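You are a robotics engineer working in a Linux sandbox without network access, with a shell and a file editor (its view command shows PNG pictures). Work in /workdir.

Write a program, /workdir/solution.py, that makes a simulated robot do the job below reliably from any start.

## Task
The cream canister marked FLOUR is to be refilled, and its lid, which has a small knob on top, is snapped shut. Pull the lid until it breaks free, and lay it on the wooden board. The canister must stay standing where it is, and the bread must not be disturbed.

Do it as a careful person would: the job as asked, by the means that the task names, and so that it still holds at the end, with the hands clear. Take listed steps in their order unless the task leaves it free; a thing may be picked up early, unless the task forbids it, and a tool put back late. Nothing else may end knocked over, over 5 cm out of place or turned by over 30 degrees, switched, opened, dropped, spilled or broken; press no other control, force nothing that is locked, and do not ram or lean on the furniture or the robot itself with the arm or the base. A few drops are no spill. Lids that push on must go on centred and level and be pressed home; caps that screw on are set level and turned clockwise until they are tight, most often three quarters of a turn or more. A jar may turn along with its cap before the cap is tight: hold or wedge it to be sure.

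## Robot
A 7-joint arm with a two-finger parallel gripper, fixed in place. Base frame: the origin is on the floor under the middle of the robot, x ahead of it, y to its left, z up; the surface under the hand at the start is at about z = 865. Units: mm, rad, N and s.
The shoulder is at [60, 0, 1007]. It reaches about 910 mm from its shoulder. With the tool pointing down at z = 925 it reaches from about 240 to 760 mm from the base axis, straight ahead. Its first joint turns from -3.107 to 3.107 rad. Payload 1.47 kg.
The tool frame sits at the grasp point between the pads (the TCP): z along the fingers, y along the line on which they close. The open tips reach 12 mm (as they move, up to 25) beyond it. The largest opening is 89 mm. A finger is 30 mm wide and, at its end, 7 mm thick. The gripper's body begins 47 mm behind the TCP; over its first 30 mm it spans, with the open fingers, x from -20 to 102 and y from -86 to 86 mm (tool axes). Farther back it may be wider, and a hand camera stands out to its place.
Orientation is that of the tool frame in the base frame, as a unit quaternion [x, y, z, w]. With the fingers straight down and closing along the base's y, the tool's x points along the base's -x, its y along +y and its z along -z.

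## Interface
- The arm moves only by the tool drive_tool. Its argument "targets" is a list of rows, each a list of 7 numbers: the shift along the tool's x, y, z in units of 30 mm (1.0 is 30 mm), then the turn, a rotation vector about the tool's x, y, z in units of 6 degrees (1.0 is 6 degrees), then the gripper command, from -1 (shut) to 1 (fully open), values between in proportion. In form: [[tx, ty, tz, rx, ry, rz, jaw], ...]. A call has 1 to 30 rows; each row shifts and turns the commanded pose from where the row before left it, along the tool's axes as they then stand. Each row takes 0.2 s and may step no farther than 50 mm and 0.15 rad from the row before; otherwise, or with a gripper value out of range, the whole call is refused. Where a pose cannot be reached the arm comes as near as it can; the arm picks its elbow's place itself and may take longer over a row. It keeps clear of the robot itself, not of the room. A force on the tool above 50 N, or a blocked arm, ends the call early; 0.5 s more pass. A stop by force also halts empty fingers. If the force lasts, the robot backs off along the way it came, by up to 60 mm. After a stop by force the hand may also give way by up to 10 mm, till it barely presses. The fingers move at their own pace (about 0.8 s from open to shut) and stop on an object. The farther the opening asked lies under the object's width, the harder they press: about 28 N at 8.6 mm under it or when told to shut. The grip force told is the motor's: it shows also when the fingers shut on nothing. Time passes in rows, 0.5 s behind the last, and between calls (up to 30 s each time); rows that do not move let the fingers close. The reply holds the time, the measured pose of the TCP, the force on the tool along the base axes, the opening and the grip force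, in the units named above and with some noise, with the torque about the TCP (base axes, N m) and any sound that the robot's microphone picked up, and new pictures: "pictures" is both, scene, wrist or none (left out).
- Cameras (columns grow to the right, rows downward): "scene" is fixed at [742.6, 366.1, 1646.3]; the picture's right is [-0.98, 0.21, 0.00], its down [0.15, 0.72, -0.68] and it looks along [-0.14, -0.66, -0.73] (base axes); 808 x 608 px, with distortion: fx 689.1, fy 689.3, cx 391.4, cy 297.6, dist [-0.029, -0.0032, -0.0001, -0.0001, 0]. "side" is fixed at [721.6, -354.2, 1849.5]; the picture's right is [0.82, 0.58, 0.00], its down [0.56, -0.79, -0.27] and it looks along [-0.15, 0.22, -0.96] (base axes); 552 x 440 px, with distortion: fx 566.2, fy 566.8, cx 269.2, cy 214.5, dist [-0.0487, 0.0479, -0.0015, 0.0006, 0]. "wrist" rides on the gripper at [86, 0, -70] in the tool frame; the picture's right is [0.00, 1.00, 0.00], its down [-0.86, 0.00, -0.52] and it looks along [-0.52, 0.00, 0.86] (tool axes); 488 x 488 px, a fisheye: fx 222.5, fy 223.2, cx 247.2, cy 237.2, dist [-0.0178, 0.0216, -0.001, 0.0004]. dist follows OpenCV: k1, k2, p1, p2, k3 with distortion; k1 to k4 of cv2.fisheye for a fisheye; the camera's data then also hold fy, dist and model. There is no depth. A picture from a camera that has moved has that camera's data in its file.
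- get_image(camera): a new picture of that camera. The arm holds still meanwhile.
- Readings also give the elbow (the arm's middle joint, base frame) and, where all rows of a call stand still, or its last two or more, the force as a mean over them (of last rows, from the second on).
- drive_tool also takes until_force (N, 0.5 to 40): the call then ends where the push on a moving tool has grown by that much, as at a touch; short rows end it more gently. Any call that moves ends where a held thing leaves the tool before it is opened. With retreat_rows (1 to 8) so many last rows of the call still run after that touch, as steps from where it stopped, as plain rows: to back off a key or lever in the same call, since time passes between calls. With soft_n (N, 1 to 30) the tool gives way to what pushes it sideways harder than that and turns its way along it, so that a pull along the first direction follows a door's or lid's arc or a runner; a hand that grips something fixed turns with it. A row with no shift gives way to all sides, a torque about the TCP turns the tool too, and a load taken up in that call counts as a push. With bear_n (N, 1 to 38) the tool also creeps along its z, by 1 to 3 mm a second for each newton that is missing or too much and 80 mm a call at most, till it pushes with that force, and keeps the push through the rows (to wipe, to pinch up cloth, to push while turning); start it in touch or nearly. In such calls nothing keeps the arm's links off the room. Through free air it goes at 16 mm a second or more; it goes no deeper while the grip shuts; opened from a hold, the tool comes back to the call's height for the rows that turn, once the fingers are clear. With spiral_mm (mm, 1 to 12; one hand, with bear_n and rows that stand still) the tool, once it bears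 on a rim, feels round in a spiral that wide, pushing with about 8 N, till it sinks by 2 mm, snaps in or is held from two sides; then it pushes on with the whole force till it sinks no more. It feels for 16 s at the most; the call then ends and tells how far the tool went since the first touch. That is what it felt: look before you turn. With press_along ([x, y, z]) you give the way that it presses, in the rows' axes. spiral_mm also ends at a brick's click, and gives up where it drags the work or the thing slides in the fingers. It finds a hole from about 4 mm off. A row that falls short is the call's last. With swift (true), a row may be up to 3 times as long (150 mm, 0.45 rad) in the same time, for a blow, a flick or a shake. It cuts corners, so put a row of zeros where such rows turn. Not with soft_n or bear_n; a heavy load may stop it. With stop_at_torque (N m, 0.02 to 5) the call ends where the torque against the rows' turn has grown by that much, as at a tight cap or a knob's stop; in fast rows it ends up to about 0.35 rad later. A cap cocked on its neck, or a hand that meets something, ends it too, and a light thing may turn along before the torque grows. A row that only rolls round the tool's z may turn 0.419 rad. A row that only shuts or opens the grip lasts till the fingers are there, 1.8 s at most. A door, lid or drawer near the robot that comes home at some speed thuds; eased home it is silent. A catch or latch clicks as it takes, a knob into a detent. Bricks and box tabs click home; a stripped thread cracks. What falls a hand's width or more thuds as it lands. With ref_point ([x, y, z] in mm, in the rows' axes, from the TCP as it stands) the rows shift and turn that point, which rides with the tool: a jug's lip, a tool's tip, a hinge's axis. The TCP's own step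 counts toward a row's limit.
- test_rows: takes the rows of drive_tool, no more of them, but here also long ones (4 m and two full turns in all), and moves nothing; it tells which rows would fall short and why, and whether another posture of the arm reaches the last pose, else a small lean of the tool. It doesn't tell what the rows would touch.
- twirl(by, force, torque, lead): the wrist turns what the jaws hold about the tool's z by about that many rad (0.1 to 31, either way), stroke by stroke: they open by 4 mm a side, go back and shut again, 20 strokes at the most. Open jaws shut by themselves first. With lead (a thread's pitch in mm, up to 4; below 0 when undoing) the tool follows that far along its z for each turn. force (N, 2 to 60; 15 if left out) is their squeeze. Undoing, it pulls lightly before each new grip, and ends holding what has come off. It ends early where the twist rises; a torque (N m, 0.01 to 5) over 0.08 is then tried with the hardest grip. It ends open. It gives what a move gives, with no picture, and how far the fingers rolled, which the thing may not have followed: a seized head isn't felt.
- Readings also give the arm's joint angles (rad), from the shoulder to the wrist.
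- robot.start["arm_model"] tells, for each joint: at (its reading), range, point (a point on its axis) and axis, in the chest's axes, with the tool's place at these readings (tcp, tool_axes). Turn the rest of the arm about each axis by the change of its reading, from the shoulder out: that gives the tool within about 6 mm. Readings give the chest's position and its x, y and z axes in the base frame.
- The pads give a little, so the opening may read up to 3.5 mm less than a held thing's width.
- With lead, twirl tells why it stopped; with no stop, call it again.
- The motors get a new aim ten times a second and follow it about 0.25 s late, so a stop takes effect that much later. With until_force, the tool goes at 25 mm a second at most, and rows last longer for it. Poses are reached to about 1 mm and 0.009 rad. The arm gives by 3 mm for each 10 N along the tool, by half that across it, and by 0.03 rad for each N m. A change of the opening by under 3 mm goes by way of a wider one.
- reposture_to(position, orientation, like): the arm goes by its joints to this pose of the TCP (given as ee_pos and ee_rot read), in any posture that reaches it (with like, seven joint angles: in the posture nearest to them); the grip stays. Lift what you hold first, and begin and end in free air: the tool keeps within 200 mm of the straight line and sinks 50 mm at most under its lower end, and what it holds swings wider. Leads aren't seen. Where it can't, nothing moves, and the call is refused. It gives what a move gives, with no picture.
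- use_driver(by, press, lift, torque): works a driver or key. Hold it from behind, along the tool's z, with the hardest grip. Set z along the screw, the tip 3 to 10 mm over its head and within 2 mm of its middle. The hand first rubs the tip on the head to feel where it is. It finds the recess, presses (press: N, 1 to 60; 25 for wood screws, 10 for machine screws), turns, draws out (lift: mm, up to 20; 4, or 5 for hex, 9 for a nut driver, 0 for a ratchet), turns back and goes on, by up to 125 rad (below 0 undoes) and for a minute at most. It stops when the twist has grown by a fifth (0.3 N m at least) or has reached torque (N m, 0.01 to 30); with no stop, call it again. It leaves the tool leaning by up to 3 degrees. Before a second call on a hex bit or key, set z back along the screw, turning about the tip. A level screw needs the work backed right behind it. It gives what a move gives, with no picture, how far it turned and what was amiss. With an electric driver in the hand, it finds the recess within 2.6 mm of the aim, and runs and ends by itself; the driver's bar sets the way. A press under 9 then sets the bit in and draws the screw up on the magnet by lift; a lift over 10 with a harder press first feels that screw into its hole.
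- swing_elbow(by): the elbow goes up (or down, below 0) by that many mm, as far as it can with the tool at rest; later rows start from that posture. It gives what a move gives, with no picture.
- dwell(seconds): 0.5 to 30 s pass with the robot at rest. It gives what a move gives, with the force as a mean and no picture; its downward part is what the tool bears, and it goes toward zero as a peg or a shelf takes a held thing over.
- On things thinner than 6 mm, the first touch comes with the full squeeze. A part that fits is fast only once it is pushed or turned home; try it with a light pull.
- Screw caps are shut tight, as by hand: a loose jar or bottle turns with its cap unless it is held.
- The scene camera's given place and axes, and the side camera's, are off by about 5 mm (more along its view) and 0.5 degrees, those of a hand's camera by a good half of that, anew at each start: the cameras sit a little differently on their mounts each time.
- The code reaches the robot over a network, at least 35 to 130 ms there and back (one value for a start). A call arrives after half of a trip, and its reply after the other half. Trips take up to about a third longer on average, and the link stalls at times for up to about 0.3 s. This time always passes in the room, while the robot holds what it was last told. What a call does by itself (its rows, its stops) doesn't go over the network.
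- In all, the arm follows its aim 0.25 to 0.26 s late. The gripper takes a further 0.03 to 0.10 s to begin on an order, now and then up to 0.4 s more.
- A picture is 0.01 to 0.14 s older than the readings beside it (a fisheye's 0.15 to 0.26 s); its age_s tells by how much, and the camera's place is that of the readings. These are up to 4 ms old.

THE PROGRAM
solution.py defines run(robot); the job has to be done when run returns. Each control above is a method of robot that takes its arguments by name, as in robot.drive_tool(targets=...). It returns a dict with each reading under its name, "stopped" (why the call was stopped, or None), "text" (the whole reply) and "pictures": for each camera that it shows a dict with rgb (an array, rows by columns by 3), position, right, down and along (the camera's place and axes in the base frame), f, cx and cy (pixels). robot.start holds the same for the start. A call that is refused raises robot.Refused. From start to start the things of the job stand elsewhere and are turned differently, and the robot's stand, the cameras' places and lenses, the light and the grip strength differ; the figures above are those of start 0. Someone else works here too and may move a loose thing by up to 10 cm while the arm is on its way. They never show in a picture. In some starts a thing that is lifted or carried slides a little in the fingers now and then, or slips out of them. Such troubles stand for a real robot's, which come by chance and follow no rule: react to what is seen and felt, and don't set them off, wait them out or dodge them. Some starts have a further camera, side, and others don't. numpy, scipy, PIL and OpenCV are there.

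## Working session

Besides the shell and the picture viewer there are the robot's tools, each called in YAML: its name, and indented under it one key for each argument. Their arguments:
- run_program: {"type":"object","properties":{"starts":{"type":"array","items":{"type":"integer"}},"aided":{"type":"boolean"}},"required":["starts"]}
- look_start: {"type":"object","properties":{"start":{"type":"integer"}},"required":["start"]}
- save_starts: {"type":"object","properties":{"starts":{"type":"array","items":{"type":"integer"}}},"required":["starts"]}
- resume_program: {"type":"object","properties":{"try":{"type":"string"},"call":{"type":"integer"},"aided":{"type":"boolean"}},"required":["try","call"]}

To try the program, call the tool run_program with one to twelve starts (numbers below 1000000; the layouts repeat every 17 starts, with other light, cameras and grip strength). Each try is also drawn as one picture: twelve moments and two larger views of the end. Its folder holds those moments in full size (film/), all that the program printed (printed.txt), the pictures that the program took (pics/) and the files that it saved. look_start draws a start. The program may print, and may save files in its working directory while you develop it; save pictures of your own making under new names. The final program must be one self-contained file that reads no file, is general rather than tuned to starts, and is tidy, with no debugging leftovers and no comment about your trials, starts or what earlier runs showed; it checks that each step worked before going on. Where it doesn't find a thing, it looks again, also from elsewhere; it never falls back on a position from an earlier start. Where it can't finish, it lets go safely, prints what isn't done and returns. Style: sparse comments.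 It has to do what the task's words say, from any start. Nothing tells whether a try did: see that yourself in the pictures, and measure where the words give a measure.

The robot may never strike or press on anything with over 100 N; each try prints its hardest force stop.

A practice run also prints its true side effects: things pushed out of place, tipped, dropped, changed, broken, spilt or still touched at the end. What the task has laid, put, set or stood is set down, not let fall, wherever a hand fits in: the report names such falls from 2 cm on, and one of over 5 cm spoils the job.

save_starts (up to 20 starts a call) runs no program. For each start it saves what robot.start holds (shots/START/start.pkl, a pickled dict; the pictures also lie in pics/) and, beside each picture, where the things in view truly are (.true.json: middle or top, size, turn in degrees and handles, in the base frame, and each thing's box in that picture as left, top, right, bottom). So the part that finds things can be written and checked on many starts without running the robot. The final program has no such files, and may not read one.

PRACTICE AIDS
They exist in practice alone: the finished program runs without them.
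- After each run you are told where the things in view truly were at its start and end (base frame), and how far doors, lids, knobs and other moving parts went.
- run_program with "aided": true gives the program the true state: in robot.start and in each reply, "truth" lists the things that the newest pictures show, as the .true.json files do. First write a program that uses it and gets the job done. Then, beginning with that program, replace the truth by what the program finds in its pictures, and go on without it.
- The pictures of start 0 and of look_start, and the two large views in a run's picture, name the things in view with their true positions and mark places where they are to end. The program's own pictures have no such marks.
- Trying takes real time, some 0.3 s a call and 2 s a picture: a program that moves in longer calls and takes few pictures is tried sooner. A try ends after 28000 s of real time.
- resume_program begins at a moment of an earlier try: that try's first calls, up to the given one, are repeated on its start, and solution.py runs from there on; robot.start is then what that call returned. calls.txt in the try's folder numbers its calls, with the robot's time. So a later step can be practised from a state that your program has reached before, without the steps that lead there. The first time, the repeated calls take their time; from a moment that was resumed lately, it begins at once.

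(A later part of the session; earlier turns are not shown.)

run_program:
  starts: [51,52,53,54,55,56,57,58,59,60,61,62]

```text
start 51: the program ran to its end; ended at 73 s after 36 calls; force stops 0; side effects: none; picture: runs/017_start51/film.png
truly, at the start (base frame, mm): canister middle [565.0, -348.0, 932.0], turned 58.0 degrees; board top [766.0, -77.0, 887.0], turned -7.0 degrees; lid middle [565.0, -348.0, 1008.0], turned 58.0 degrees; slice of bread middle [677.0, -49.0, 894.0]
truly, at the end (base frame, mm): canister middle [565.0, -348.0, 932.0], turned 58.0 degrees; board top [766.0, -77.0, 887.0], turned -7.0 degrees; bread roll middle [825.0, -93.0, 910.0]; lid middle [904.0, -18.0, 909.0], turned 92.0 degrees; wooden board middle [766.0, -77.0, 876.0], turned -7.0 degrees; toaster lever middle [801.0, 200.0, 991.0], slid to -0.0 (shut 0.0, open 76.0); table light switch middle [1042.0, -100.0, 1199.0], turned to 8.0 degrees (shut -8.0, open 8.0); slice of bread middle [677.0, -49.0, 894.0]; toaster middle [832.0, 200.0, 960.0], turned -90.0 degrees; toaster browning dial middle [692.0, 170.0, 903.0], turned to 100.0 degrees (shut 0.0, open 250.0); toaster cancel button middle [695.0, 230.0, 903.0], slid to -0.0 (shut 0.0, open 2.0); dial middle [850.0, 345.0, 913.0], turned to 0.0 degrees (shut 0.0, open 355.0); toaster cord middle [999.0, 295.0, 893.0]; toaster plug middle [1050.0, 330.0, 1020.0], turned -90.0 degrees
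truly, parts that move: toaster lever slides from 0 (shut) to 76 (open) mm: -0 at the start, -0 to -0 on the way, -0 at the end; toaster browning dial turns from 0 (shut) to 250 (open) degrees: 100 at the start, 100 to 100 on the way, 100 at the end; table light switch turns from -8 (shut) to 8 (open) degrees: 8 at the start, 8 to 8 on the way, 8 at the end; toaster cancel button slides from 0 (shut) to 2 (open) mm: -0 at the start, -0 to -0 on the way, -0 at the end; dial turns from 0 (shut) to 355 (open) degrees: 0 at the start, 0 to 0 on the way, 0 at the end
Done: the lid lies on the board, clear of the bread.

start 52: the program ran to its end; ended at 69 s after 34 calls; force stops 0; side effects: none; picture: runs/017_start52/film.png
truly, at the start (base frame, mm): canister middle [631.0, -338.0, 932.0], turned -108.0 degrees; board top [888.0, -72.0, 887.0], turned 90.0 degrees
truly, at the end (base frame, mm): canister middle [631.0, -338.0, 932.0], turned -108.0 degrees; board top [888.0, -72.0, 887.0], turned 90.0 degrees; lid middle [812.0, 58.0, 909.0], turned -73.0 degrees; bread roll middle [896.0, -12.0, 910.0]; toaster lever middle [851.0, 300.0, 991.0], slid to -0.0 (shut 0.0, open 76.0); wooden board middle [888.0, -72.0, 876.0], turned 90.0 degrees; toaster browning dial middle [742.0, 270.0, 903.0], turned to 100.0 degrees (shut 0.0, open 250.0); toaster middle [882.0, 300.0, 960.0], turned -90.0 degrees; slice of bread middle [872.0, -164.0, 894.0]; table light switch middle [1092.0, 0.0, 1199.0], turned to 8.0 degrees (shut -8.0, open 8.0)
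truly, parts that move: table light switch turns from -8 (shut) to 8 (open) degrees: 8 at the start, 8 to 8 on the way, 8 at the end; toaster lever slides from 0 (shut) to 76 (open) mm: -0 at the start, -0 to -0 on the way, -0 at the end; toaster browning dial turns from 0 (shut) to 250 (open) degrees: 100 at the start, 100 to 100 on the way, 100 at the end; dial turns from 0 (shut) to 355 (open) degrees: 0 at the start, 0 to 0 on the way, 0 at the end; kitchen scale tare button slides from 0 (shut) to 2 (open) mm: -0 at the start, -0 to -0 on the way, -0 at the end
Done: the lid lies on the board, clear of the bread.

start 53: the program ran to its end; ended at 71 s after 34 calls; force stops 0; side effects: none; picture: runs/017_start53/film.png
truly, at the start (base frame, mm): canister middle [618.0, -207.0, 932.0], turned -93.0 degrees; board top [815.0, 9.0, 887.0], turned -91.0 degrees; lid middle [618.0, -207.0, 1008.0], turned -93.0 degrees
truly, at the end (base frame, mm): canister middle [618.0, -207.0, 932.0], turned -93.0 degrees; board top [815.0, 9.0, 887.0], turned -91.0 degrees; bread roll middle [805.0, -51.0, 910.0]; lid middle [887.0, -120.0, 909.0], turned -81.0 degrees; table light switch middle [992.0, 0.0, 1199.0], turned to 8.0 degrees (shut -8.0, open 8.0); wooden board middle [815.0, 9.0, 876.0], turned -91.0 degrees; slice of bread middle [834.0, 100.0, 894.0]; toaster lever middle [751.0, 300.0, 991.0], slid to -0.0 (shut 0.0, open 76.0); toaster middle [782.0, 300.0, 960.0], turned -90.0 degrees
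truly, parts that move: table light switch turns from -8 (shut) to 8 (open) degrees: 8 at the start, 8 to 8 on the way, 8 at the end; toaster lever slides from 0 (shut) to 76 (open) mm: -0 at the start, -0 to -0 on the way, -0 at the end; toaster browning dial turns from 0 (shut) to 250 (open) degrees: 100 at the start, 100 to 100 on the way, 100 at the end; toaster cancel button slides from 0 (shut) to 2 (open) mm: -0 at the start, -0 to -0 on the way, -0 at the end
Done: the lid lies on the board, clear of the bread.

start 54: the program ran to its end; ended at 67 s after 34 calls; force stops 0; side effects: none; picture: runs/017_start54/film.png
truly, at the start (base frame, mm): canister middle [543.0, -334.0, 932.0], turned 119.0 degrees; board top [820.0, -135.0, 887.0], turned 112.0 degrees; lid middle [543.0, -334.0, 1008.0], turned 119.0 degrees
truly, at the end (base frame, mm): canister middle [543.0, -334.0, 932.0], turned 119.0 degrees; board top [820.0, -135.0, 887.0], turned 112.0 degrees; lid middle [703.0, -43.0, 909.0], turned 150.0 degrees; bread roll middle [805.0, -76.0, 910.0]; wooden board middle [820.0, -135.0, 876.0], turned 112.0 degrees; toaster browning dial middle [692.0, 220.0, 903.0], turned to 100.0 degrees (shut 0.0, open 250.0); slice of bread middle [838.0, -226.0, 894.0]; toaster lever middle [801.0, 250.0, 991.0], slid to -0.0 (shut 0.0, open 76.0); toaster middle [832.0, 250.0, 960.0], turned -90.0 degrees; table light switch middle [1042.0, -50.0, 1199.0], turned to 8.0 degrees (shut -8.0, open 8.0)
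truly, parts that move: table light switch turns from -8 (shut) to 8 (open) degrees: 8 at the start, 8 to 8 on the way, 8 at the end; toaster lever slides from 0 (shut) to 76 (open) mm: -0 at the start, -0 to -0 on the way, -0 at the end; toaster browning dial turns from 0 (shut) to 250 (open) degrees: 100 at the start, 100 to 100 on the way, 100 at the end
Done: the lid lies on the board, clear of the bread.

start 55: the program ran to its end; ended at 75 s after 37 calls; force stops 0; side effects: none; picture: runs/017_start55/film.png
truly, at the start (base frame, mm): canister middle [684.0, -231.0, 932.0], turned -104.0 degrees; board top [776.0, 4.0, 887.0], turned -12.0 degrees; lid middle [684.0, -231.0, 1008.0], turned -104.0 degrees
truly, at the end (base frame, mm): canister middle [684.0, -231.0, 932.0], turned -104.0 degrees; board top [776.0, 4.0, 887.0], turned -12.0 degrees; bread roll middle [833.0, -16.0, 910.0]; lid middle [917.0, 49.0, 909.0], turned -79.0 degrees; table light switch middle [1042.0, 0.0, 1199.0], turned to 8.0 degrees (shut -8.0, open 8.0); wooden board middle [776.0, 4.0, 876.0], turned -12.0 degrees; slice of bread middle [690.0, 38.0, 894.0]; toaster lever middle [801.0, 300.0, 991.0], slid to -0.0 (shut 0.0, open 76.0); toaster middle [832.0, 300.0, 960.0], turned -90.0 degrees; toaster browning dial middle [692.0, 270.0, 903.0], turned to 100.0 degrees (shut 0.0, open 250.0); toaster cancel button middle [695.0, 330.0, 903.0], slid to -0.0 (shut 0.0, open 2.0); toaster cord middle [999.0, 396.0, 893.0]; dial middle [850.0, 445.0, 913.0], turned to 0.0 degrees (shut 0.0, open 355.0); toaster plug middle [1050.0, 430.0, 1020.0], turned -90.0 degrees
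truly, parts that move: table light switch turns from -8 (shut) to 8 (open) degrees: 8 at the start, 8 to 8 on the way, 8 at the end; toaster lever slides from 0 (shut) to 76 (open) mm: -0 at the start, -0 to -0 on the way, -0 at the end; toaster browning dial turns from 0 (shut) to 250 (open) degrees: 100 at the start, 100 to 100 on the way, 100 at the end; toaster cancel button slides from 0 (shut) to 2 (open) mm: -0 at the start, -0 to -0 on the way, -0 at the end; dial turns from 0 (shut) to 355 (open) degrees: 0 at the start, 0 to 0 on the way, 0 at the end
Done: the lid lies on the board, clear of the bread.

start 56: the program ran to its end; ended at 69 s after 34 calls; force stops 0; side effects: none; picture: runs/017_start56/film.png
truly, at the start (base frame, mm): canister middle [501.0, -342.0, 932.0], turned -101.0 degrees; board top [823.0, -106.0, 887.0], turned 94.0 degrees; lid middle [501.0, -342.0, 1008.0], turned -101.0 degrees
truly, at the end (base frame, mm): canister middle [501.0, -342.0, 932.0], turned -101.0 degrees; board top [823.0, -106.0, 887.0], turned 93.0 degrees; lid middle [742.0, 21.0, 909.0], turned -61.0 degrees; toaster lever middle [751.0, 200.0, 991.0], slid to -0.0 (shut 0.0, open 76.0); bread roll middle [827.0, -45.0, 910.0]; toaster middle [782.0, 200.0, 960.0], turned -90.0 degrees; toaster browning dial middle [642.0, 170.0, 903.0], turned to 100.0 degrees (shut 0.0, open 250.0); wooden board middle [823.0, -106.0, 876.0], turned 93.0 degrees; slice of bread middle [812.0, -198.0, 894.0]; table light switch middle [992.0, -100.0, 1199.0], turned to 8.0 degrees (shut -8.0, open 8.0); toaster cord middle [949.0, 296.0, 893.0]; kitchen scale tare button middle [525.0, 351.0, 884.0], slid to -0.0 (shut 0.0, open 2.0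); toaster plug middle [1000.0, 330.0, 1020.0], turned -90.0 degrees
truly, parts that move: table light switch turns from -8 (shut) to 8 (open) degrees: 8 at the start, 8 to 8 on the way, 8 at the end; toaster lever slides from 0 (shut) to 76 (open) mm: -0 at the start, -0 to -0 on the way, -0 at the end; toaster browning dial turns from 0 (shut) to 250 (open) degrees: 100 at the start, 100 to 100 on the way, 100 at the end; kitchen scale tare button slides from 0 (shut) to 2 (open) mm: -0 at the start, -0 to -0 on the way, -0 at the end
Done: the lid lies on the board, clear of the bread.

start 57: the program ran to its end; ended at 71 s after 35 calls; force stops 0; side effects: none; picture: runs/017_start57/film.png
truly, at the start (base frame, mm): canister middle [541.0, -388.0, 932.0], turned -99.0 degrees; board top [800.0, -146.0, 887.0], turned -96.0 degrees; lid middle [541.0, -388.0, 1008.0], turned -99.0 degrees
truly, at the end (base frame, mm): canister middle [541.0, -388.0, 932.0], turned -99.0 degrees; board top [800.0, -146.0, 887.0], turned -96.0 degrees; bread roll middle [785.0, -205.0, 910.0]; lid middle [859.0, -279.0, 909.0], turned -80.0 degrees; wooden board middle [800.0, -146.0, 876.0], turned -96.0 degrees; slice of bread middle [826.0, -57.0, 894.0]; table light switch middle [1042.0, -50.0, 1199.0], turned to 8.0 degrees (shut -8.0, open 8.0)
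truly, parts that move: table light switch turns from -8 (shut) to 8 (open) degrees: 8 at the start, 8 to 8 on the way, 8 at the end; toaster lever slides from 0 (shut) to 76 (open) mm: -0 at the start, -0 to -0 on the way, -0 at the end; toaster browning dial turns from 0 (shut) to 250 (open) degrees: 100 at the start, 100 to 100 on the way, 100 at the end
Done: the lid lies on the board, clear of the bread.

start 58: the program ran to its end; ended at 70 s after 37 calls; force stops 0; side effects: none; picture: runs/017_start58/film.png
truly, at the start (base frame, mm): canister middle [554.0, -350.0, 932.0], turned 38.0 degrees; board top [665.0, -20.0, 887.0], turned 65.0 degrees
truly, at the end (base frame, mm): canister middle [554.0, -350.0, 932.0], turned 38.0 degrees; board top [665.0, -20.0, 887.0], turned 65.0 degrees; lid middle [654.0, 133.0, 909.0], turned 87.0 degrees; bread roll middle [698.0, 31.0, 910.0]; toaster browning dial middle [642.0, 270.0, 903.0], turned to 100.0 degrees (shut 0.0, open 250.0); toaster lever middle [751.0, 300.0, 991.0], slid to -0.0 (shut 0.0, open 76.0); wooden board middle [665.0, -20.0, 876.0], turned 65.0 degrees; toaster middle [782.0, 300.0, 960.0], turned -90.0 degrees; slice of bread middle [611.0, -96.0, 894.0]; kitchen scale tare button middle [525.0, 451.0, 884.0], slid to -0.0 (shut 0.0, open 2.0); table light switch middle [992.0, 0.0, 1199.0], turned to 8.0 degrees (shut -8.0, open 8.0); kitchen scale middle [615.0, 500.0, 874.0], turned -94.0 degrees
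truly, parts that move: toaster browning dial turns from 0 (shut) to 250 (open) degrees: 100 at the start, 100 to 100 on the way, 100 at the end; toaster lever slides from 0 (shut) to 76 (open) mm: -0 at the start, -0 to -0 on the way, -0 at the end; table light switch turns from -8 (shut) to 8 (open) degrees: 8 at the start, 8 to 8 on the way, 8 at the end; kitchen scale tare button slides from 0 (shut) to 2 (open) mm: -0 at the start, -0 to -0 on the way, -0 at the end
Done: the lid lies on the board, clear of the bread.

start 59: the program ran to its end; ended at 75 s after 38 calls; force stops 0; side effects: none; picture: runs/017_start59/film.png
truly, at the start (base frame, mm): canister middle [605.0, -442.0, 932.0], turned 59.0 degrees; board top [759.0, -148.0, 887.0], turned -3.0 degrees; slice of bread middle [669.0, -127.0, 894.0]
truly, at the end (base frame, mm): canister middle [605.0, -442.0, 932.0], turned 59.0 degrees; board top [759.0, -148.0, 887.0], turned -3.0 degrees; table light switch middle [992.0, -100.0, 1199.0], turned to 8.0 degrees (shut -8.0, open 8.0); lid middle [889.0, -79.0, 909.0], turned 93.0 degrees; bread roll middle [819.0, -160.0, 910.0]; wooden board middle [759.0, -148.0, 876.0], turned -3.0 degrees; slice of bread middle [669.0, -127.0, 894.0]; toaster middle [782.0, 200.0, 960.0], turned -90.0 degrees; toaster browning dial middle [642.0, 170.0, 903.0], turned to 100.0 degrees (shut 0.0, open 250.0); toaster cancel button middle [645.0, 230.0, 903.0], slid to -0.0 (shut 0.0, open 2.0); toaster cord middle [949.0, 295.0, 893.0]; toaster plug middle [1000.0, 330.0, 1020.0], turned -90.0 degrees
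truly, parts that move: table light switch turns from -8 (shut) to 8 (open) degrees: 8 at the start, 8 to 8 on the way, 8 at the end; toaster lever slides from 0 (shut) to 76 (open) mm: -0 at the start, -0 to -0 on the way, -0 at the end; toaster browning dial turns from 0 (shut) to 250 (open) degrees: 100 at the start, 100 to 100 on the way, 100 at the end; toaster cancel button slides from 0 (shut) to 2 (open) mm: -0 at the start, -0 to -0 on the way, -0 at the end; kitchen scale tare button slides from 0 (shut) to 2 (open) mm: -0 at the start, -0 to -0 on the way, -0 at the end
Done: the lid lies on the board, clear of the bread.

start 60: the program ran to its end; ended at 77 s after 38 calls; force stops 0; side effects: none; picture: runs/017_start60/film.png
truly, at the start (base frame, mm): canister middle [519.0, -286.0, 932.0], turned -170.0 degrees; board top [767.0, 4.0, 887.0], turned 6.0 degrees; toaster browning dial middle [642.0, 270.0, 903.0], turned to 100.0 degrees (shut 0.0, open 250.0); slice of bread middle [674.0, 11.0, 894.0]
truly, at the end (base frame, mm): canister middle [519.0, -286.0, 932.0], turned -170.0 degrees; board top [767.0, 4.0, 887.0], turned 6.0 degrees; lid middle [888.0, 93.0, 909.0], turned -131.0 degrees; bread roll middle [828.0, 2.0, 910.0]; table light switch middle [992.0, 0.0, 1199.0], turned to 8.0 degrees (shut -8.0, open 8.0); wooden board middle [767.0, 4.0, 876.0], turned 6.0 degrees; toaster lever middle [751.0, 300.0, 991.0], slid to -0.0 (shut 0.0, open 76.0); toaster middle [782.0, 300.0, 960.0], turned -90.0 degrees; slice of bread middle [674.0, 11.0, 894.0]; toaster browning dial middle [642.0, 270.0, 903.0], turned to 100.0 degrees (shut 0.0, open 250.0); toaster cancel button middle [645.0, 330.0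, 903.0], slid to -0.0 (shut 0.0, open 2.0); toaster plug middle [1000.0, 430.0, 1020.0], turned -90.0 degrees; toaster cord middle [949.0, 395.0, 893.0]
truly, parts that move: toaster browning dial turns from 0 (shut) to 250 (open) degrees: 100 at the start, 100 to 100 on the way, 100 at the end; table light switch turns from -8 (shut) to 8 (open) degrees: 8 at the start, 8 to 8 on the way, 8 at the end; toaster lever slides from 0 (shut) to 76 (open) mm: -0 at the start, -0 to -0 on the way, -0 at the end; toaster cancel button slides from 0 (shut) to 2 (open) mm: -0 at the start, -0 to -0 on the way, -0 at the end; kitchen scale tare button slides from 0 (shut) to 2 (open) mm: -0 at the start, -0 to -0 on the way, -0 at the end
Done: the lid lies on the board, clear of the bread.

start 61: the program ran to its end; ended at 64 s after 34 calls; force stops 0; side effects: none; picture: runs/017_start61/film.png
truly, at the start (base frame, mm): canister middle [679.0, -275.0, 932.0], turned -97.0 degrees; board top [727.0, -19.0, 887.0], turned 177.0 degrees; kitchen scale tare button middle [575.0, 401.0, 884.0], slid to -0.0 (shut 0.0, open 2.0); toaster browning dial middle [692.0, 220.0, 903.0], turned to 100.0 degrees (shut 0.0, open 250.0)
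truly, at the end (base frame, mm): canister middle [679.0, -275.0, 932.0], turned -97.0 degrees; board top [727.0, -19.0, 887.0], turned 177.0 degrees; lid middle [596.0, -88.0, 909.0], turned -83.0 degrees; bread roll middle [667.0, -8.0, 910.0]; wooden board middle [727.0, -19.0, 876.0], turned 177.0 degrees; slice of bread middle [817.0, -40.0, 894.0]; toaster browning dial middle [692.0, 220.0, 903.0], turned to 100.0 degrees (shut 0.0, open 250.0); toaster lever middle [801.0, 250.0, 991.0], slid to -0.0 (shut 0.0, open 76.0); toaster cancel button middle [695.0, 280.0, 903.0], slid to -0.0 (shut 0.0, open 2.0)
truly, parts that move: kitchen scale tare button slides from 0 (shut) to 2 (open) mm: -0 at the start, -0 to -0 on the way, -0 at the end; toaster browning dial turns from 0 (shut) to 250 (open) degrees: 100 at the start, 100 to 100 on the way, 100 at the end; toaster lever slides from 0 (shut) to 76 (open) mm: -0 at the start, -0 to -0 on the way, -0 at the end; toaster cancel button slides from 0 (shut) to 2 (open) mm: -0 at the start, -0 to -0 on the way, -0 at the end
Done: the lid lies on the board, clear of the bread.

start 62: the program ran to its end; ended at 65 s after 34 calls; force stops 0; side effects: none; picture: runs/017_start62/film.png
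truly, at the start (base frame, mm): canister middle [767.0, -297.0, 932.0], turned -121.0 degrees; board top [788.0, -37.0, 887.0], turned 177.0 degrees; lid middle [767.0, -297.0, 1008.0], turned -121.0 degrees; bread roll middle [728.0, -26.0, 910.0]
truly, at the end (base frame, mm): canister middle [767.0, -297.0, 932.0], turned -121.0 degrees; board top [788.0, -37.0, 887.0], turned 177.0 degrees; lid middle [655.0, -102.0, 909.0], turned -108.0 degrees; bread roll middle [728.0, -26.0, 910.0]; wooden board middle [788.0, -37.0, 876.0], turned 177.0 degrees; toaster browning dial middle [692.0, 170.0, 903.0], turned to 100.0 degrees (shut 0.0, open 250.0); slice of bread middle [878.0, -58.0, 894.0]; toaster lever middle [801.0, 200.0, 991.0], slid to -0.0 (shut 0.0, open 76.0); toaster cancel button middle [695.0, 230.0, 903.0], slid to -0.0 (shut 0.0, open 2.0); toaster middle [832.0, 200.0, 960.0], turned -90.0 degrees; table light switch middle [1042.0, -100.0, 1199.0], turned to 8.0 degrees (shut -8.0, open 8.0)
truly, parts that move: toaster lever slides from 0 (shut) to 76 (open) mm: -0 at the start, -0 to -0 on the way, -0 at the end; toaster browning dial turns from 0 (shut) to 250 (open) degrees: 100 at the start, 100 to 100 on the way, 100 at the end; table light switch turns from -8 (shut) to 8 (open) degrees: 8 at the start, 8 to 8 on the way, 8 at the end; toaster cancel button slides from 0 (shut) to 2 (open) mm: -0 at the start, -0 to -0 on the way, -0 at the end
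Done: the lid lies on the board, clear of the bread.
```

View /workdir/runs/017_start56/film.png

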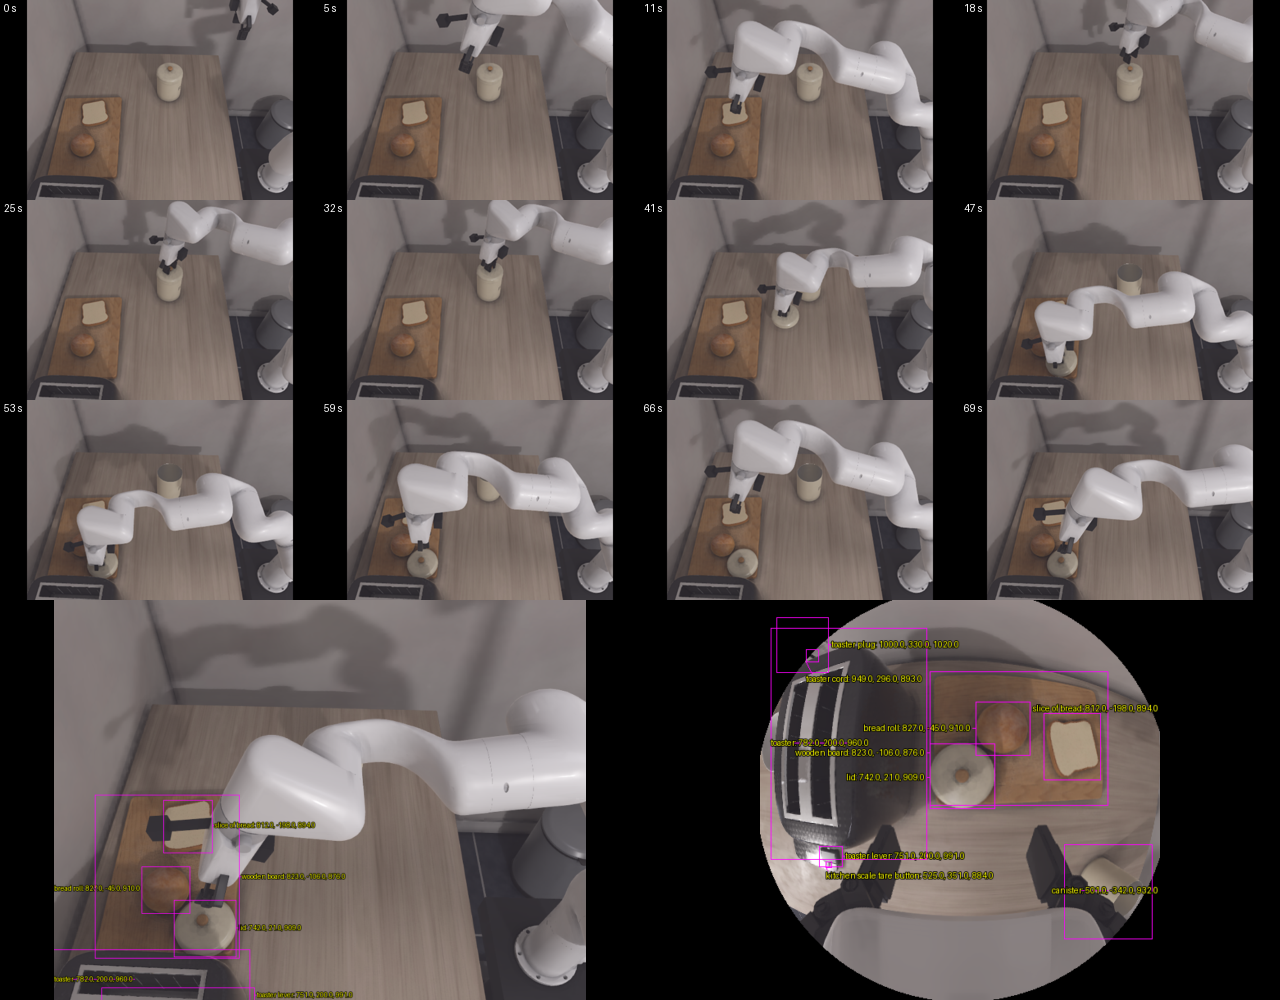

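View /workdir/runs/017_start55/film.png

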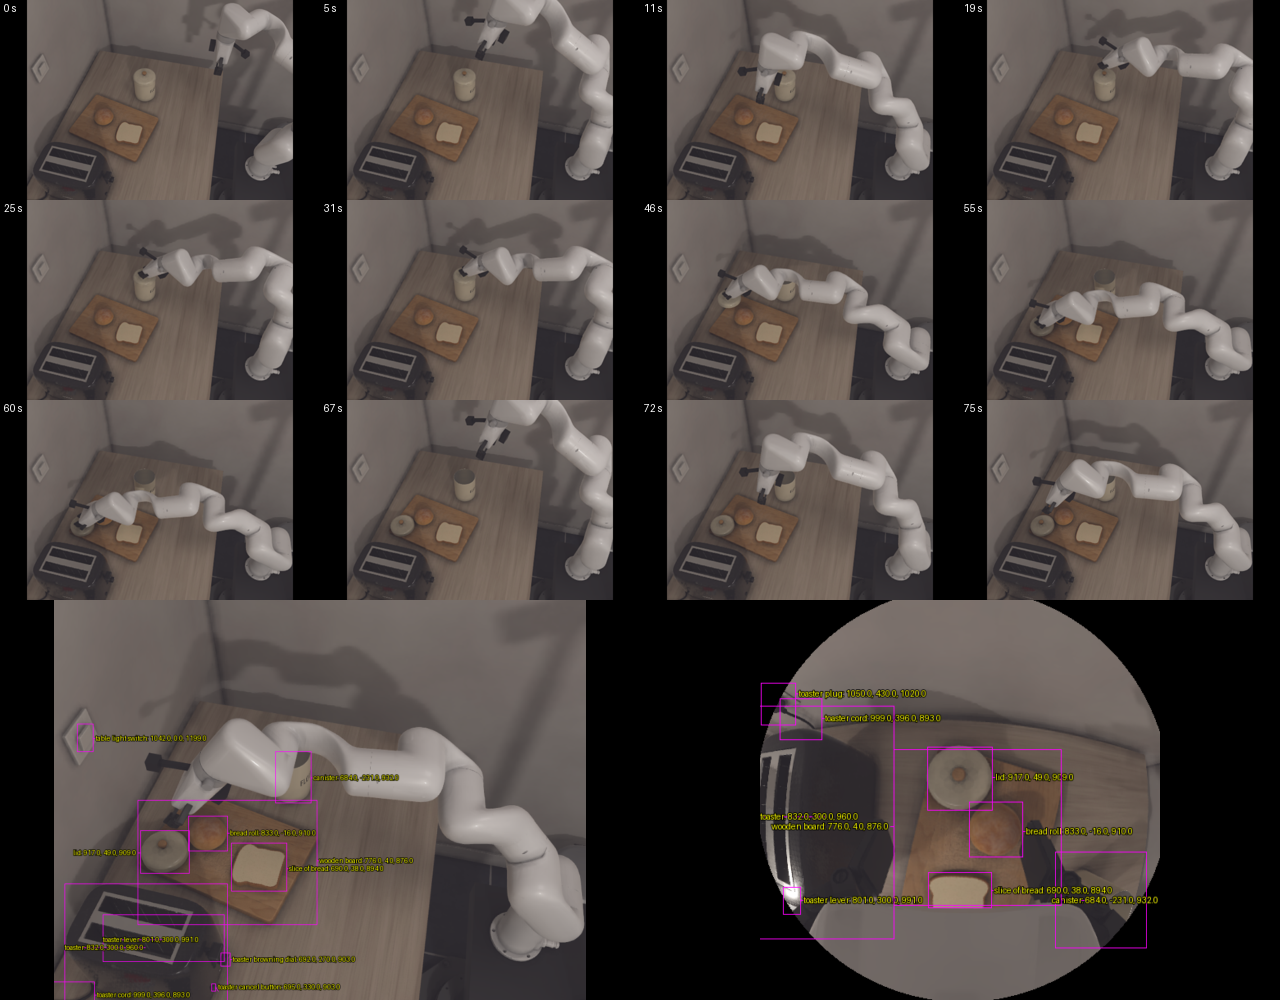

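run_program:
  starts: [63,64,65,66,67,49,50,1234,20481,77777,314159,900001]

```text
start 63: the program ran to its end; ended at 77 s after 38 calls; force stops 0; side effects: none; picture: runs/018_start63/film.png
truly, at the start (base frame, mm): canister middle [781.0, -239.0, 932.0], turned -86.0 degrees; board top [722.0, 21.0, 887.0], turned 4.0 degrees; slice of bread middle [630.0, 30.0, 894.0]
truly, at the end (base frame, mm): canister middle [781.0, -239.0, 932.0], turned -86.0 degrees; board top [722.0, 21.0, 887.0], turned 4.0 degrees; lid middle [844.0, 108.0, 909.0], turned -61.0 degrees; bread roll middle [783.0, 17.0, 910.0]; toaster lever middle [851.0, 300.0, 991.0], slid to -0.0 (shut 0.0, open 76.0); wooden board middle [722.0, 21.0, 876.0], turned 4.0 degrees; toaster middle [882.0, 300.0, 960.0], turned -90.0 degrees; toaster browning dial middle [742.0, 270.0, 903.0], turned to 100.0 degrees (shut 0.0, open 250.0); slice of bread middle [630.0, 30.0, 894.0]; toaster cancel button middle [745.0, 330.0, 903.0], slid to -0.0 (shut 0.0, open 2.0); table light switch middle [1092.0, 0.0, 1199.0], turned to 8.0 degrees (shut -8.0, open 8.0); dial middle [900.0, 445.0, 913.0], turned to 0.0 degrees (shut 0.0, open 355.0); toaster cord middle [1049.0, 395.0, 893.0]; kitchen scale tare button middle [625.0, 451.0, 884.0], slid to -0.0 (shut 0.0, open 2.0); toaster plug middle [1100.0, 430.0, 1020.0], turned -90.0 degrees
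truly, parts that move: toaster browning dial turns from 0 (shut) to 250 (open) degrees: 100 at the start, 100 to 100 on the way, 100 at the end; toaster lever slides from 0 (shut) to 76 (open) mm: -0 at the start, -0 to -0 on the way, -0 at the end; toaster cancel button slides from 0 (shut) to 2 (open) mm: -0 at the start, -0 to -0 on the way, -0 at the end; table light switch turns from -8 (shut) to 8 (open) degrees: 8 at the start, 8 to 8 on the way, 8 at the end; kitchen scale tare button slides from 0 (shut) to 2 (open) mm: -0 at the start, -0 to -0 on the way, -0 at the end; dial turns from 0 (shut) to 355 (open) degrees: 0 at the start, 0 to 0 on the way, 0 at the end
Done: the lid lies on the board, clear of the bread.

start 64: the program ran to its end; ended at 63 s after 34 calls; force stops 0; side effects: none; picture: runs/018_start64/film.png
truly, at the start (base frame, mm): canister middle [706.0, -416.0, 932.0], turned -146.0 degrees; board top [775.0, -104.0, 887.0], turned -117.0 degrees; bread roll middle [740.0, -154.0, 910.0]; lid middle [706.0, -416.0, 1008.0], turned -146.0 degrees
truly, at the end (base frame, mm): canister middle [706.0, -416.0, 932.0], turned -146.0 degrees; board top [775.0, -104.0, 887.0], turned -117.0 degrees; lid middle [783.0, -254.0, 909.0], turned -133.0 degrees; bread roll middle [740.0, -154.0, 910.0]; wooden board middle [775.0, -104.0, 876.0], turned -117.0 degrees; slice of bread middle [831.0, -30.0, 894.0]; table light switch middle [1042.0, -50.0, 1199.0], turned to 8.0 degrees (shut -8.0, open 8.0)
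truly, parts that move: table light switch turns from -8 (shut) to 8 (open) degrees: 8 at the start, 8 to 8 on the way, 8 at the end; toaster lever slides from 0 (shut) to 76 (open) mm: -0 at the start, -0 to -0 on the way, -0 at the end; toaster browning dial turns from 0 (shut) to 250 (open) degrees: 100 at the start, 100 to 100 on the way, 100 at the end
Done: the lid lies on the board, clear of the bread.

start 65: the program ran to its end; ended at 72 s after 35 calls; force stops 0; side effects: none; picture: runs/018_start65/film.png
truly, at the start (base frame, mm): canister middle [731.0, -334.0, 932.0], turned -100.0 degrees; board top [631.0, -81.0, 887.0], turned 7.0 degrees; slice of bread middle [538.0, -77.0, 894.0]
truly, at the end (base frame, mm): canister middle [731.0, -334.0, 932.0], turned -100.0 degrees; board top [631.0, -81.0, 887.0], turned 7.0 degrees; lid middle [750.0, 8.0, 909.0], turned -73.0 degrees; bread roll middle [692.0, -81.0, 910.0]; toaster lever middle [801.0, 200.0, 991.0], slid to -0.0 (shut 0.0, open 76.0); wooden board middle [631.0, -81.0, 876.0], turned 7.0 degrees; toaster browning dial middle [692.0, 170.0, 903.0], turned to 100.0 degrees (shut 0.0, open 250.0); slice of bread middle [538.0, -77.0, 894.0]; toaster middle [832.0, 200.0, 960.0], turned -90.0 degrees; table light switch middle [1042.0, -100.0, 1199.0], turned to 8.0 degrees (shut -8.0, open 8.0); kitchen scale tare button middle [575.0, 351.0, 884.0], slid to -0.0 (shut 0.0, open 2.0)
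truly, parts that move: toaster browning dial turns from 0 (shut) to 250 (open) degrees: 100 at the start, 100 to 100 on the way, 100 at the end; toaster lever slides from 0 (shut) to 76 (open) mm: -0 at the start, -0 to -0 on the way, -0 at the end; table light switch turns from -8 (shut) to 8 (open) degrees: 8 at the start, 8 to 8 on the way, 8 at the end; kitchen scale tare button slides from 0 (shut) to 2 (open) mm: -0 at the start, -0 to -0 on the way, -0 at the end; toaster cancel button slides from 0 (shut) to 2 (open) mm: -0 at the start, -0 to -0 on the way, -0 at the end
Done: the lid lies on the board, clear of the bread.

start 66: the program ran to its end; ended at 73 s after 37 calls; force stops 0; side effects: none; picture: runs/018_start66/film.png
truly, at the start (base frame, mm): canister middle [617.0, -171.0, 932.0], turned -174.0 degrees; board top [735.0, 70.0, 887.0], turned -2.0 degrees; lid middle [617.0, -171.0, 1008.0], turned -174.0 degrees; slice of bread middle [644.0, 89.0, 894.0]
truly, at the end (base frame, mm): canister middle [617.0, -171.0, 932.0], turned -174.0 degrees; board top [735.0, 70.0, 887.0], turned -2.0 degrees; bread roll middle [795.0, 60.0, 910.0]; lid middle [866.0, 139.0, 909.0], turned -148.0 degrees; toaster lever middle [801.0, 300.0, 991.0], slid to -0.0 (shut 0.0, open 76.0); toaster middle [832.0, 300.0, 960.0], turned -90.0 degrees; wooden board middle [735.0, 70.0, 876.0], turned -2.0 degrees; slice of bread middle [644.0, 89.0, 894.0]; toaster browning dial middle [692.0, 270.0, 903.0], turned to 100.0 degrees (shut 0.0, open 250.0); toaster cancel button middle [695.0, 330.0, 903.0], slid to -0.0 (shut 0.0, open 2.0); dial middle [850.0, 445.0, 913.0], turned to 0.0 degrees (shut 0.0, open 355.0); toaster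 cord middle [999.0, 395.0, 893.0]; toaster plug middle [1050.0, 430.0, 1020.0], turned -90.0 degrees
truly, parts that move: toaster lever slides from 0 (shut) to 76 (open) mm: -0 at the start, -0 to -0 on the way, -0 at the end; toaster browning dial turns from 0 (shut) to 250 (open) degrees: 100 at the start, 100 to 100 on the way, 100 at the end; toaster cancel button slides from 0 (shut) to 2 (open) mm: -0 at the start, -0 to -0 on the way, -0 at the end; dial turns from 0 (shut) to 355 (open) degrees: 0 at the start, 0 to 0 on the way, 0 at the end; kitchen scale tare button slides from 0 (shut) to 2 (open) mm: -0 at the start, -0 to -0 on the way, -0 at the end
Done: the lid lies on the board, clear of the bread.

start 67: the program ran to its end; ended at 77 s after 38 calls; force stops 0; side effects: none; picture: runs/018_start67/film.png
truly, at the start (base frame, mm): canister middle [686.0, -258.0, 932.0], turned 178.0 degrees; board top [735.0, -30.0, 887.0], turned -2.0 degrees; slice of bread middle [644.0, -11.0, 894.0]; toaster browning dial middle [692.0, 170.0, 903.0], turned to 100.0 degrees (shut 0.0, open 250.0)
truly, at the end (base frame, mm): canister middle [686.0, -258.0, 932.0], turned 178.0 degrees; board top [735.0, -30.0, 887.0], turned -2.0 degrees; toaster lever middle [801.0, 200.0, 991.0], slid to -0.0 (shut 0.0, open 76.0); lid middle [868.0, 39.0, 909.0], turned -142.0 degrees; bread roll middle [795.0, -40.0, 910.0]; toaster middle [832.0, 200.0, 960.0], turned -90.0 degrees; wooden board middle [735.0, -30.0, 876.0], turned -2.0 degrees; toaster browning dial middle [692.0, 170.0, 903.0], turned to 100.0 degrees (shut 0.0, open 250.0); slice of bread middle [644.0, -11.0, 894.0]; toaster plug middle [1050.0, 330.0,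 1020.0], turned -90.0 degrees; toaster cord middle [999.0, 295.0, 893.0]; kitchen scale tare button middle [575.0, 351.0, 884.0], slid to -0.0 (shut 0.0, open 2.0)
truly, parts that move: toaster browning dial turns from 0 (shut) to 250 (open) degrees: 100 at the start, 100 to 100 on the way, 100 at the end; toaster lever slides from 0 (shut) to 76 (open) mm: -0 at the start, -0 to -0 on the way, -0 at the end; kitchen scale tare button slides from 0 (shut) to 2 (open) mm: -0 at the start, -0 to -0 on the way, -0 at the end
Done: the lid lies on the board, clear of the bread.

start 49: the program ran to its end; ended at 68 s after 36 calls; force stops 0; side effects: none; picture: runs/018_start49/film.png
truly, at the start (base frame, mm): canister middle [617.0, -171.0, 932.0], turned -174.0 degrees; board top [735.0, 70.0, 887.0], turned -2.0 degrees; lid middle [617.0, -171.0, 1008.0], turned -174.0 degrees; slice of bread middle [644.0, 89.0, 894.0]
truly, at the end (base frame, mm): canister middle [617.0, -171.0, 932.0], turned -174.0 degrees; board top [735.0, 70.0, 887.0], turned -2.0 degrees; toaster lever middle [801.0, 300.0, 991.0], slid to -0.0 (shut 0.0, open 76.0); lid middle [868.0, 139.0, 909.0], turned -147.0 degrees; bread roll middle [795.0, 60.0, 910.0]; toaster middle [832.0, 300.0, 960.0], turned -90.0 degrees; wooden board middle [735.0, 70.0, 876.0], turned -2.0 degrees; toaster browning dial middle [692.0, 270.0, 903.0], turned to 100.0 degrees (shut 0.0, open 250.0); slice of bread middle [644.0, 89.0, 894.0]; table light switch middle [1042.0, 0.0, 1199.0], turned to 8.0 degrees (shut -8.0, open 8.0); toaster cancel button middle [695.0, 330.0, 903.0], slid to -0.0 (shut 0.0, open 2.0); toaster plug middle [1050.0, 430.0, 1020.0],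 turned -90.0 degrees; toaster cord middle [999.0, 395.0, 893.0]
truly, parts that move: toaster lever slides from 0 (shut) to 76 (open) mm: -0 at the start, -0 to -0 on the way, -0 at the end; toaster browning dial turns from 0 (shut) to 250 (open) degrees: 100 at the start, 100 to 100 on the way, 100 at the end; toaster cancel button slides from 0 (shut) to 2 (open) mm: -0 at the start, -0 to -0 on the way, -0 at the end; table light switch turns from -8 (shut) to 8 (open) degrees: 8 at the start, 8 to 8 on the way, 8 at the end; kitchen scale tare button slides from 0 (shut) to 2 (open) mm: -0 at the start, -0 to -0 on the way, -0 at the end
Done: the lid lies on the board, clear of the bread.

start 50: the program ran to its end; ended at 71 s after 38 calls; force stops 0; side effects: none; picture: runs/018_start50/film.png
truly, at the start (base frame, mm): canister middle [686.0, -258.0, 932.0], turned 178.0 degrees; board top [735.0, -30.0, 887.0], turned -2.0 degrees; lid middle [686.0, -258.0, 1008.0], turned 178.0 degrees; slice of bread middle [644.0, -11.0, 894.0]
truly, at the end (base frame, mm): canister middle [686.0, -258.0, 932.0], turned 178.0 degrees; board top [735.0, -30.0, 887.0], turned -2.0 degrees; toaster lever middle [801.0, 200.0, 991.0], slid to -0.0 (shut 0.0, open 76.0); lid middle [867.0, 39.0, 909.0], turned -142.0 degrees; bread roll middle [795.0, -40.0, 910.0]; toaster middle [832.0, 200.0, 960.0], turned -90.0 degrees; wooden board middle [735.0, -30.0, 876.0], turned -2.0 degrees; toaster browning dial middle [692.0, 170.0, 903.0], turned to 100.0 degrees (shut 0.0, open 250.0); slice of bread middle [644.0, -11.0, 894.0]; toaster plug middle [1050.0, 330.0, 1020.0], turned -90.0 degrees; toaster cord middle [999.0, 295.0,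 893.0]
truly, parts that move: toaster lever slides from 0 (shut) to 76 (open) mm: -0 at the start, -0 to -0 on the way, -0 at the end; toaster browning dial turns from 0 (shut) to 250 (open) degrees: 100 at the start, 100 to 100 on the way, 100 at the end; kitchen scale tare button slides from 0 (shut) to 2 (open) mm: -0 at the start, -0 to -0 on the way, -0 at the end
Done: the lid lies on the board, clear of the bread.

start 1234: the program ran to its end; ended at 62 s after 34 calls; force stops 0; side effects: none; picture: runs/018_start1234/film.png
truly, at the start (base frame, mm): canister middle [679.0, -275.0, 932.0], turned -97.0 degrees; board top [727.0, -19.0, 887.0], turned 177.0 degrees; lid middle [679.0, -275.0, 1008.0], turned -97.0 degrees
truly, at the end (base frame, mm): canister middle [679.0, -275.0, 932.0], turned -97.0 degrees; board top [727.0, -19.0, 887.0], turned 177.0 degrees; lid middle [592.0, -85.0, 909.0], turned -83.0 degrees; bread roll middle [667.0, -8.0, 910.0]; wooden board middle [727.0, -19.0, 876.0], turned 177.0 degrees; slice of bread middle [817.0, -40.0, 894.0]; toaster browning dial middle [692.0, 220.0, 903.0], turned to 100.0 degrees (shut 0.0, open 250.0); toaster lever middle [801.0, 250.0, 991.0], slid to -0.0 (shut 0.0, open 76.0); toaster cancel button middle [695.0, 280.0, 903.0], slid to -0.0 (shut 0.0, open 2.0)
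truly, parts that move: toaster lever slides from 0 (shut) to 76 (open) mm: -0 at the start, -0 to -0 on the way, -0 at the end; toaster browning dial turns from 0 (shut) to 250 (open) degrees: 100 at the start, 100 to 100 on the way, 100 at the end; table light switch turns from -8 (shut) to 8 (open) degrees: 8 at the start, 8 to 8 on the way, 8 at the end; toaster cancel button slides from 0 (shut) to 2 (open) mm: -0 at the start, -0 to -0 on the way, -0 at the end
Done: the lid lies on the board, clear of the bread.

start 20481: the program ran to its end; ended at 64 s after 34 calls; force stops 0; side effects: none; picture: runs/018_start20481/film.png
truly, at the start (base frame, mm): canister middle [706.0, -416.0, 932.0], turned -146.0 degrees; board top [775.0, -104.0, 887.0], turned -117.0 degrees
truly, at the end (base frame, mm): canister middle [706.0, -416.0, 932.0], turned -146.0 degrees; board top [775.0, -104.0, 887.0], turned -117.0 degrees; lid middle [782.0, -253.0, 909.0], turned -133.0 degrees; bread roll middle [740.0, -154.0, 910.0]; wooden board middle [775.0, -104.0, 876.0], turned -117.0 degrees; slice of bread middle [831.0, -30.0, 894.0]; table light switch middle [1042.0, -50.0, 1199.0], turned to 8.0 degrees (shut -8.0, open 8.0)
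truly, parts that move: table light switch turns from -8 (shut) to 8 (open) degrees: 8 at the start, 8 to 8 on the way, 8 at the end; toaster lever slides from 0 (shut) to 76 (open) mm: -0 at the start, -0 to -0 on the way, -0 at the end; toaster browning dial turns from 0 (shut) to 250 (open) degrees: 100 at the start, 100 to 100 on the way, 100 at the end
Done: the lid lies on the board, clear of the bread.

start 77777: the program ran to its end; ended at 70 s after 35 calls; force stops 0; side effects: none; picture: runs/018_start77777/film.png
truly, at the start (base frame, mm): canister middle [618.0, -207.0, 932.0], turned -93.0 degrees; board top [815.0, 9.0, 887.0], turned -91.0 degrees; lid middle [618.0, -207.0, 1008.0], turned -93.0 degrees
truly, at the end (base frame, mm): canister middle [618.0, -207.0, 932.0], turned -93.0 degrees; board top [815.0, 9.0, 887.0], turned -91.0 degrees; bread roll middle [805.0, -51.0, 910.0]; lid middle [883.0, -118.0, 909.0], turned -81.0 degrees; wooden board middle [815.0, 9.0, 876.0], turned -91.0 degrees; slice of bread middle [834.0, 100.0, 894.0]; toaster lever middle [751.0, 300.0, 991.0], slid to -0.0 (shut 0.0, open 76.0); toaster middle [782.0, 300.0, 960.0], turned -90.0 degrees
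truly, parts that move: toaster lever slides from 0 (shut) to 76 (open) mm: -0 at the start, -0 to -0 on the way, -0 at the end; toaster browning dial turns from 0 (shut) to 250 (open) degrees: 100 at the start, 100 to 100 on the way, 100 at the end
Done: the lid lies on the board, clear of the bread.

start 314159: the program ran to its end; ended at 72 s after 36 calls; force stops 0; side effects: none; picture: runs/018_start314159/film.png
truly, at the start (base frame, mm): canister middle [686.0, -258.0, 932.0], turned 178.0 degrees; board top [735.0, -30.0, 887.0], turned -2.0 degrees
truly, at the end (base frame, mm): canister middle [686.0, -258.0, 932.0], turned 178.0 degrees; board top [735.0, -30.0, 887.0], turned -2.0 degrees; toaster lever middle [801.0, 200.0, 991.0], slid to -0.0 (shut 0.0, open 76.0); lid middle [871.0, 35.0, 909.0], turned -143.0 degrees; bread roll middle [795.0, -40.0, 910.0]; toaster middle [832.0, 200.0, 960.0], turned -90.0 degrees; wooden board middle [735.0, -30.0, 876.0], turned -2.0 degrees; toaster browning dial middle [692.0, 170.0, 903.0], turned to 100.0 degrees (shut 0.0, open 250.0); slice of bread middle [644.0, -11.0, 894.0]; toaster cancel button middle [695.0, 230.0, 903.0], slid to -0.0 (shut 0.0, open 2.0); dial middle [850.0, 345.0, 913.0], turned to 0.0 degrees (shut 0.0, open 355.0); toaster plug middle [1050.0, 330.0, 1020.0], turned -90.0 degrees; toaster cord middle [999.0, 295.0, 893.0]
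truly, parts that move: toaster lever slides from 0 (shut) to 76 (open) mm: -0 at the start, -0 to -0 on the way, -0 at the end; toaster browning dial turns from 0 (shut) to 250 (open) degrees: 100 at the start, 100 to 100 on the way, 100 at the end; toaster cancel button slides from 0 (shut) to 2 (open) mm: -0 at the start, -0 to -0 on the way, -0 at the end; dial turns from 0 (shut) to 355 (open) degrees: 0 at the start, 0 to 0 on the way, 0 at the end; kitchen scale tare button slides from 0 (shut) to 2 (open) mm: -0 at the start, -0 to -0 on the way, -0 at the end
Done: the lid lies on the board, clear of the bread.

start 900001: the program ran to its end; ended at 76 s after 36 calls; force stops 0; side effects: none; picture: runs/018_start900001/film.png
truly, at the start (base frame, mm): canister middle [684.0, -231.0, 932.0], turned -104.0 degrees; board top [776.0, 4.0, 887.0], turned -12.0 degrees; lid middle [684.0, -231.0, 1008.0], turned -104.0 degrees; slice of bread middle [690.0, 38.0, 894.0]
truly, at the end (base frame, mm): canister middle [684.0, -231.0, 932.0], turned -104.0 degrees; board top [776.0, 4.0, 887.0], turned -12.0 degrees; bread roll middle [833.0, -16.0, 910.0]; lid middle [919.0, 49.0, 909.0], turned -80.0 degrees; table light switch middle [1042.0, 0.0, 1199.0], turned to 8.0 degrees (shut -8.0, open 8.0); wooden board middle [776.0, 4.0, 876.0], turned -12.0 degrees; slice of bread middle [690.0, 38.0, 894.0]; toaster lever middle [801.0, 300.0, 991.0], slid to -0.0 (shut 0.0, open 76.0); toaster middle [832.0, 300.0, 960.0], turned -90.0 degrees; toaster browning dial middle [692.0, 270.0, 903.0], turned to 100.0 degrees (shut 0.0, open 250.0); toaster cord middle [999.0, 395.0, 893.0]; toaster plug middle [1050.0, 430.0, 1020.0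], turned -90.0 degrees
truly, parts that move: table light switch turns from -8 (shut) to 8 (open) degrees: 8 at the start, 8 to 8 on the way, 8 at the end; toaster lever slides from 0 (shut) to 76 (open) mm: -0 at the start, -0 to -0 on the way, -0 at the end; toaster browning dial turns from 0 (shut) to 250 (open) degrees: 100 at the start, 100 to 100 on the way, 100 at the end
Done: the lid lies on the board, clear of the bread.
```

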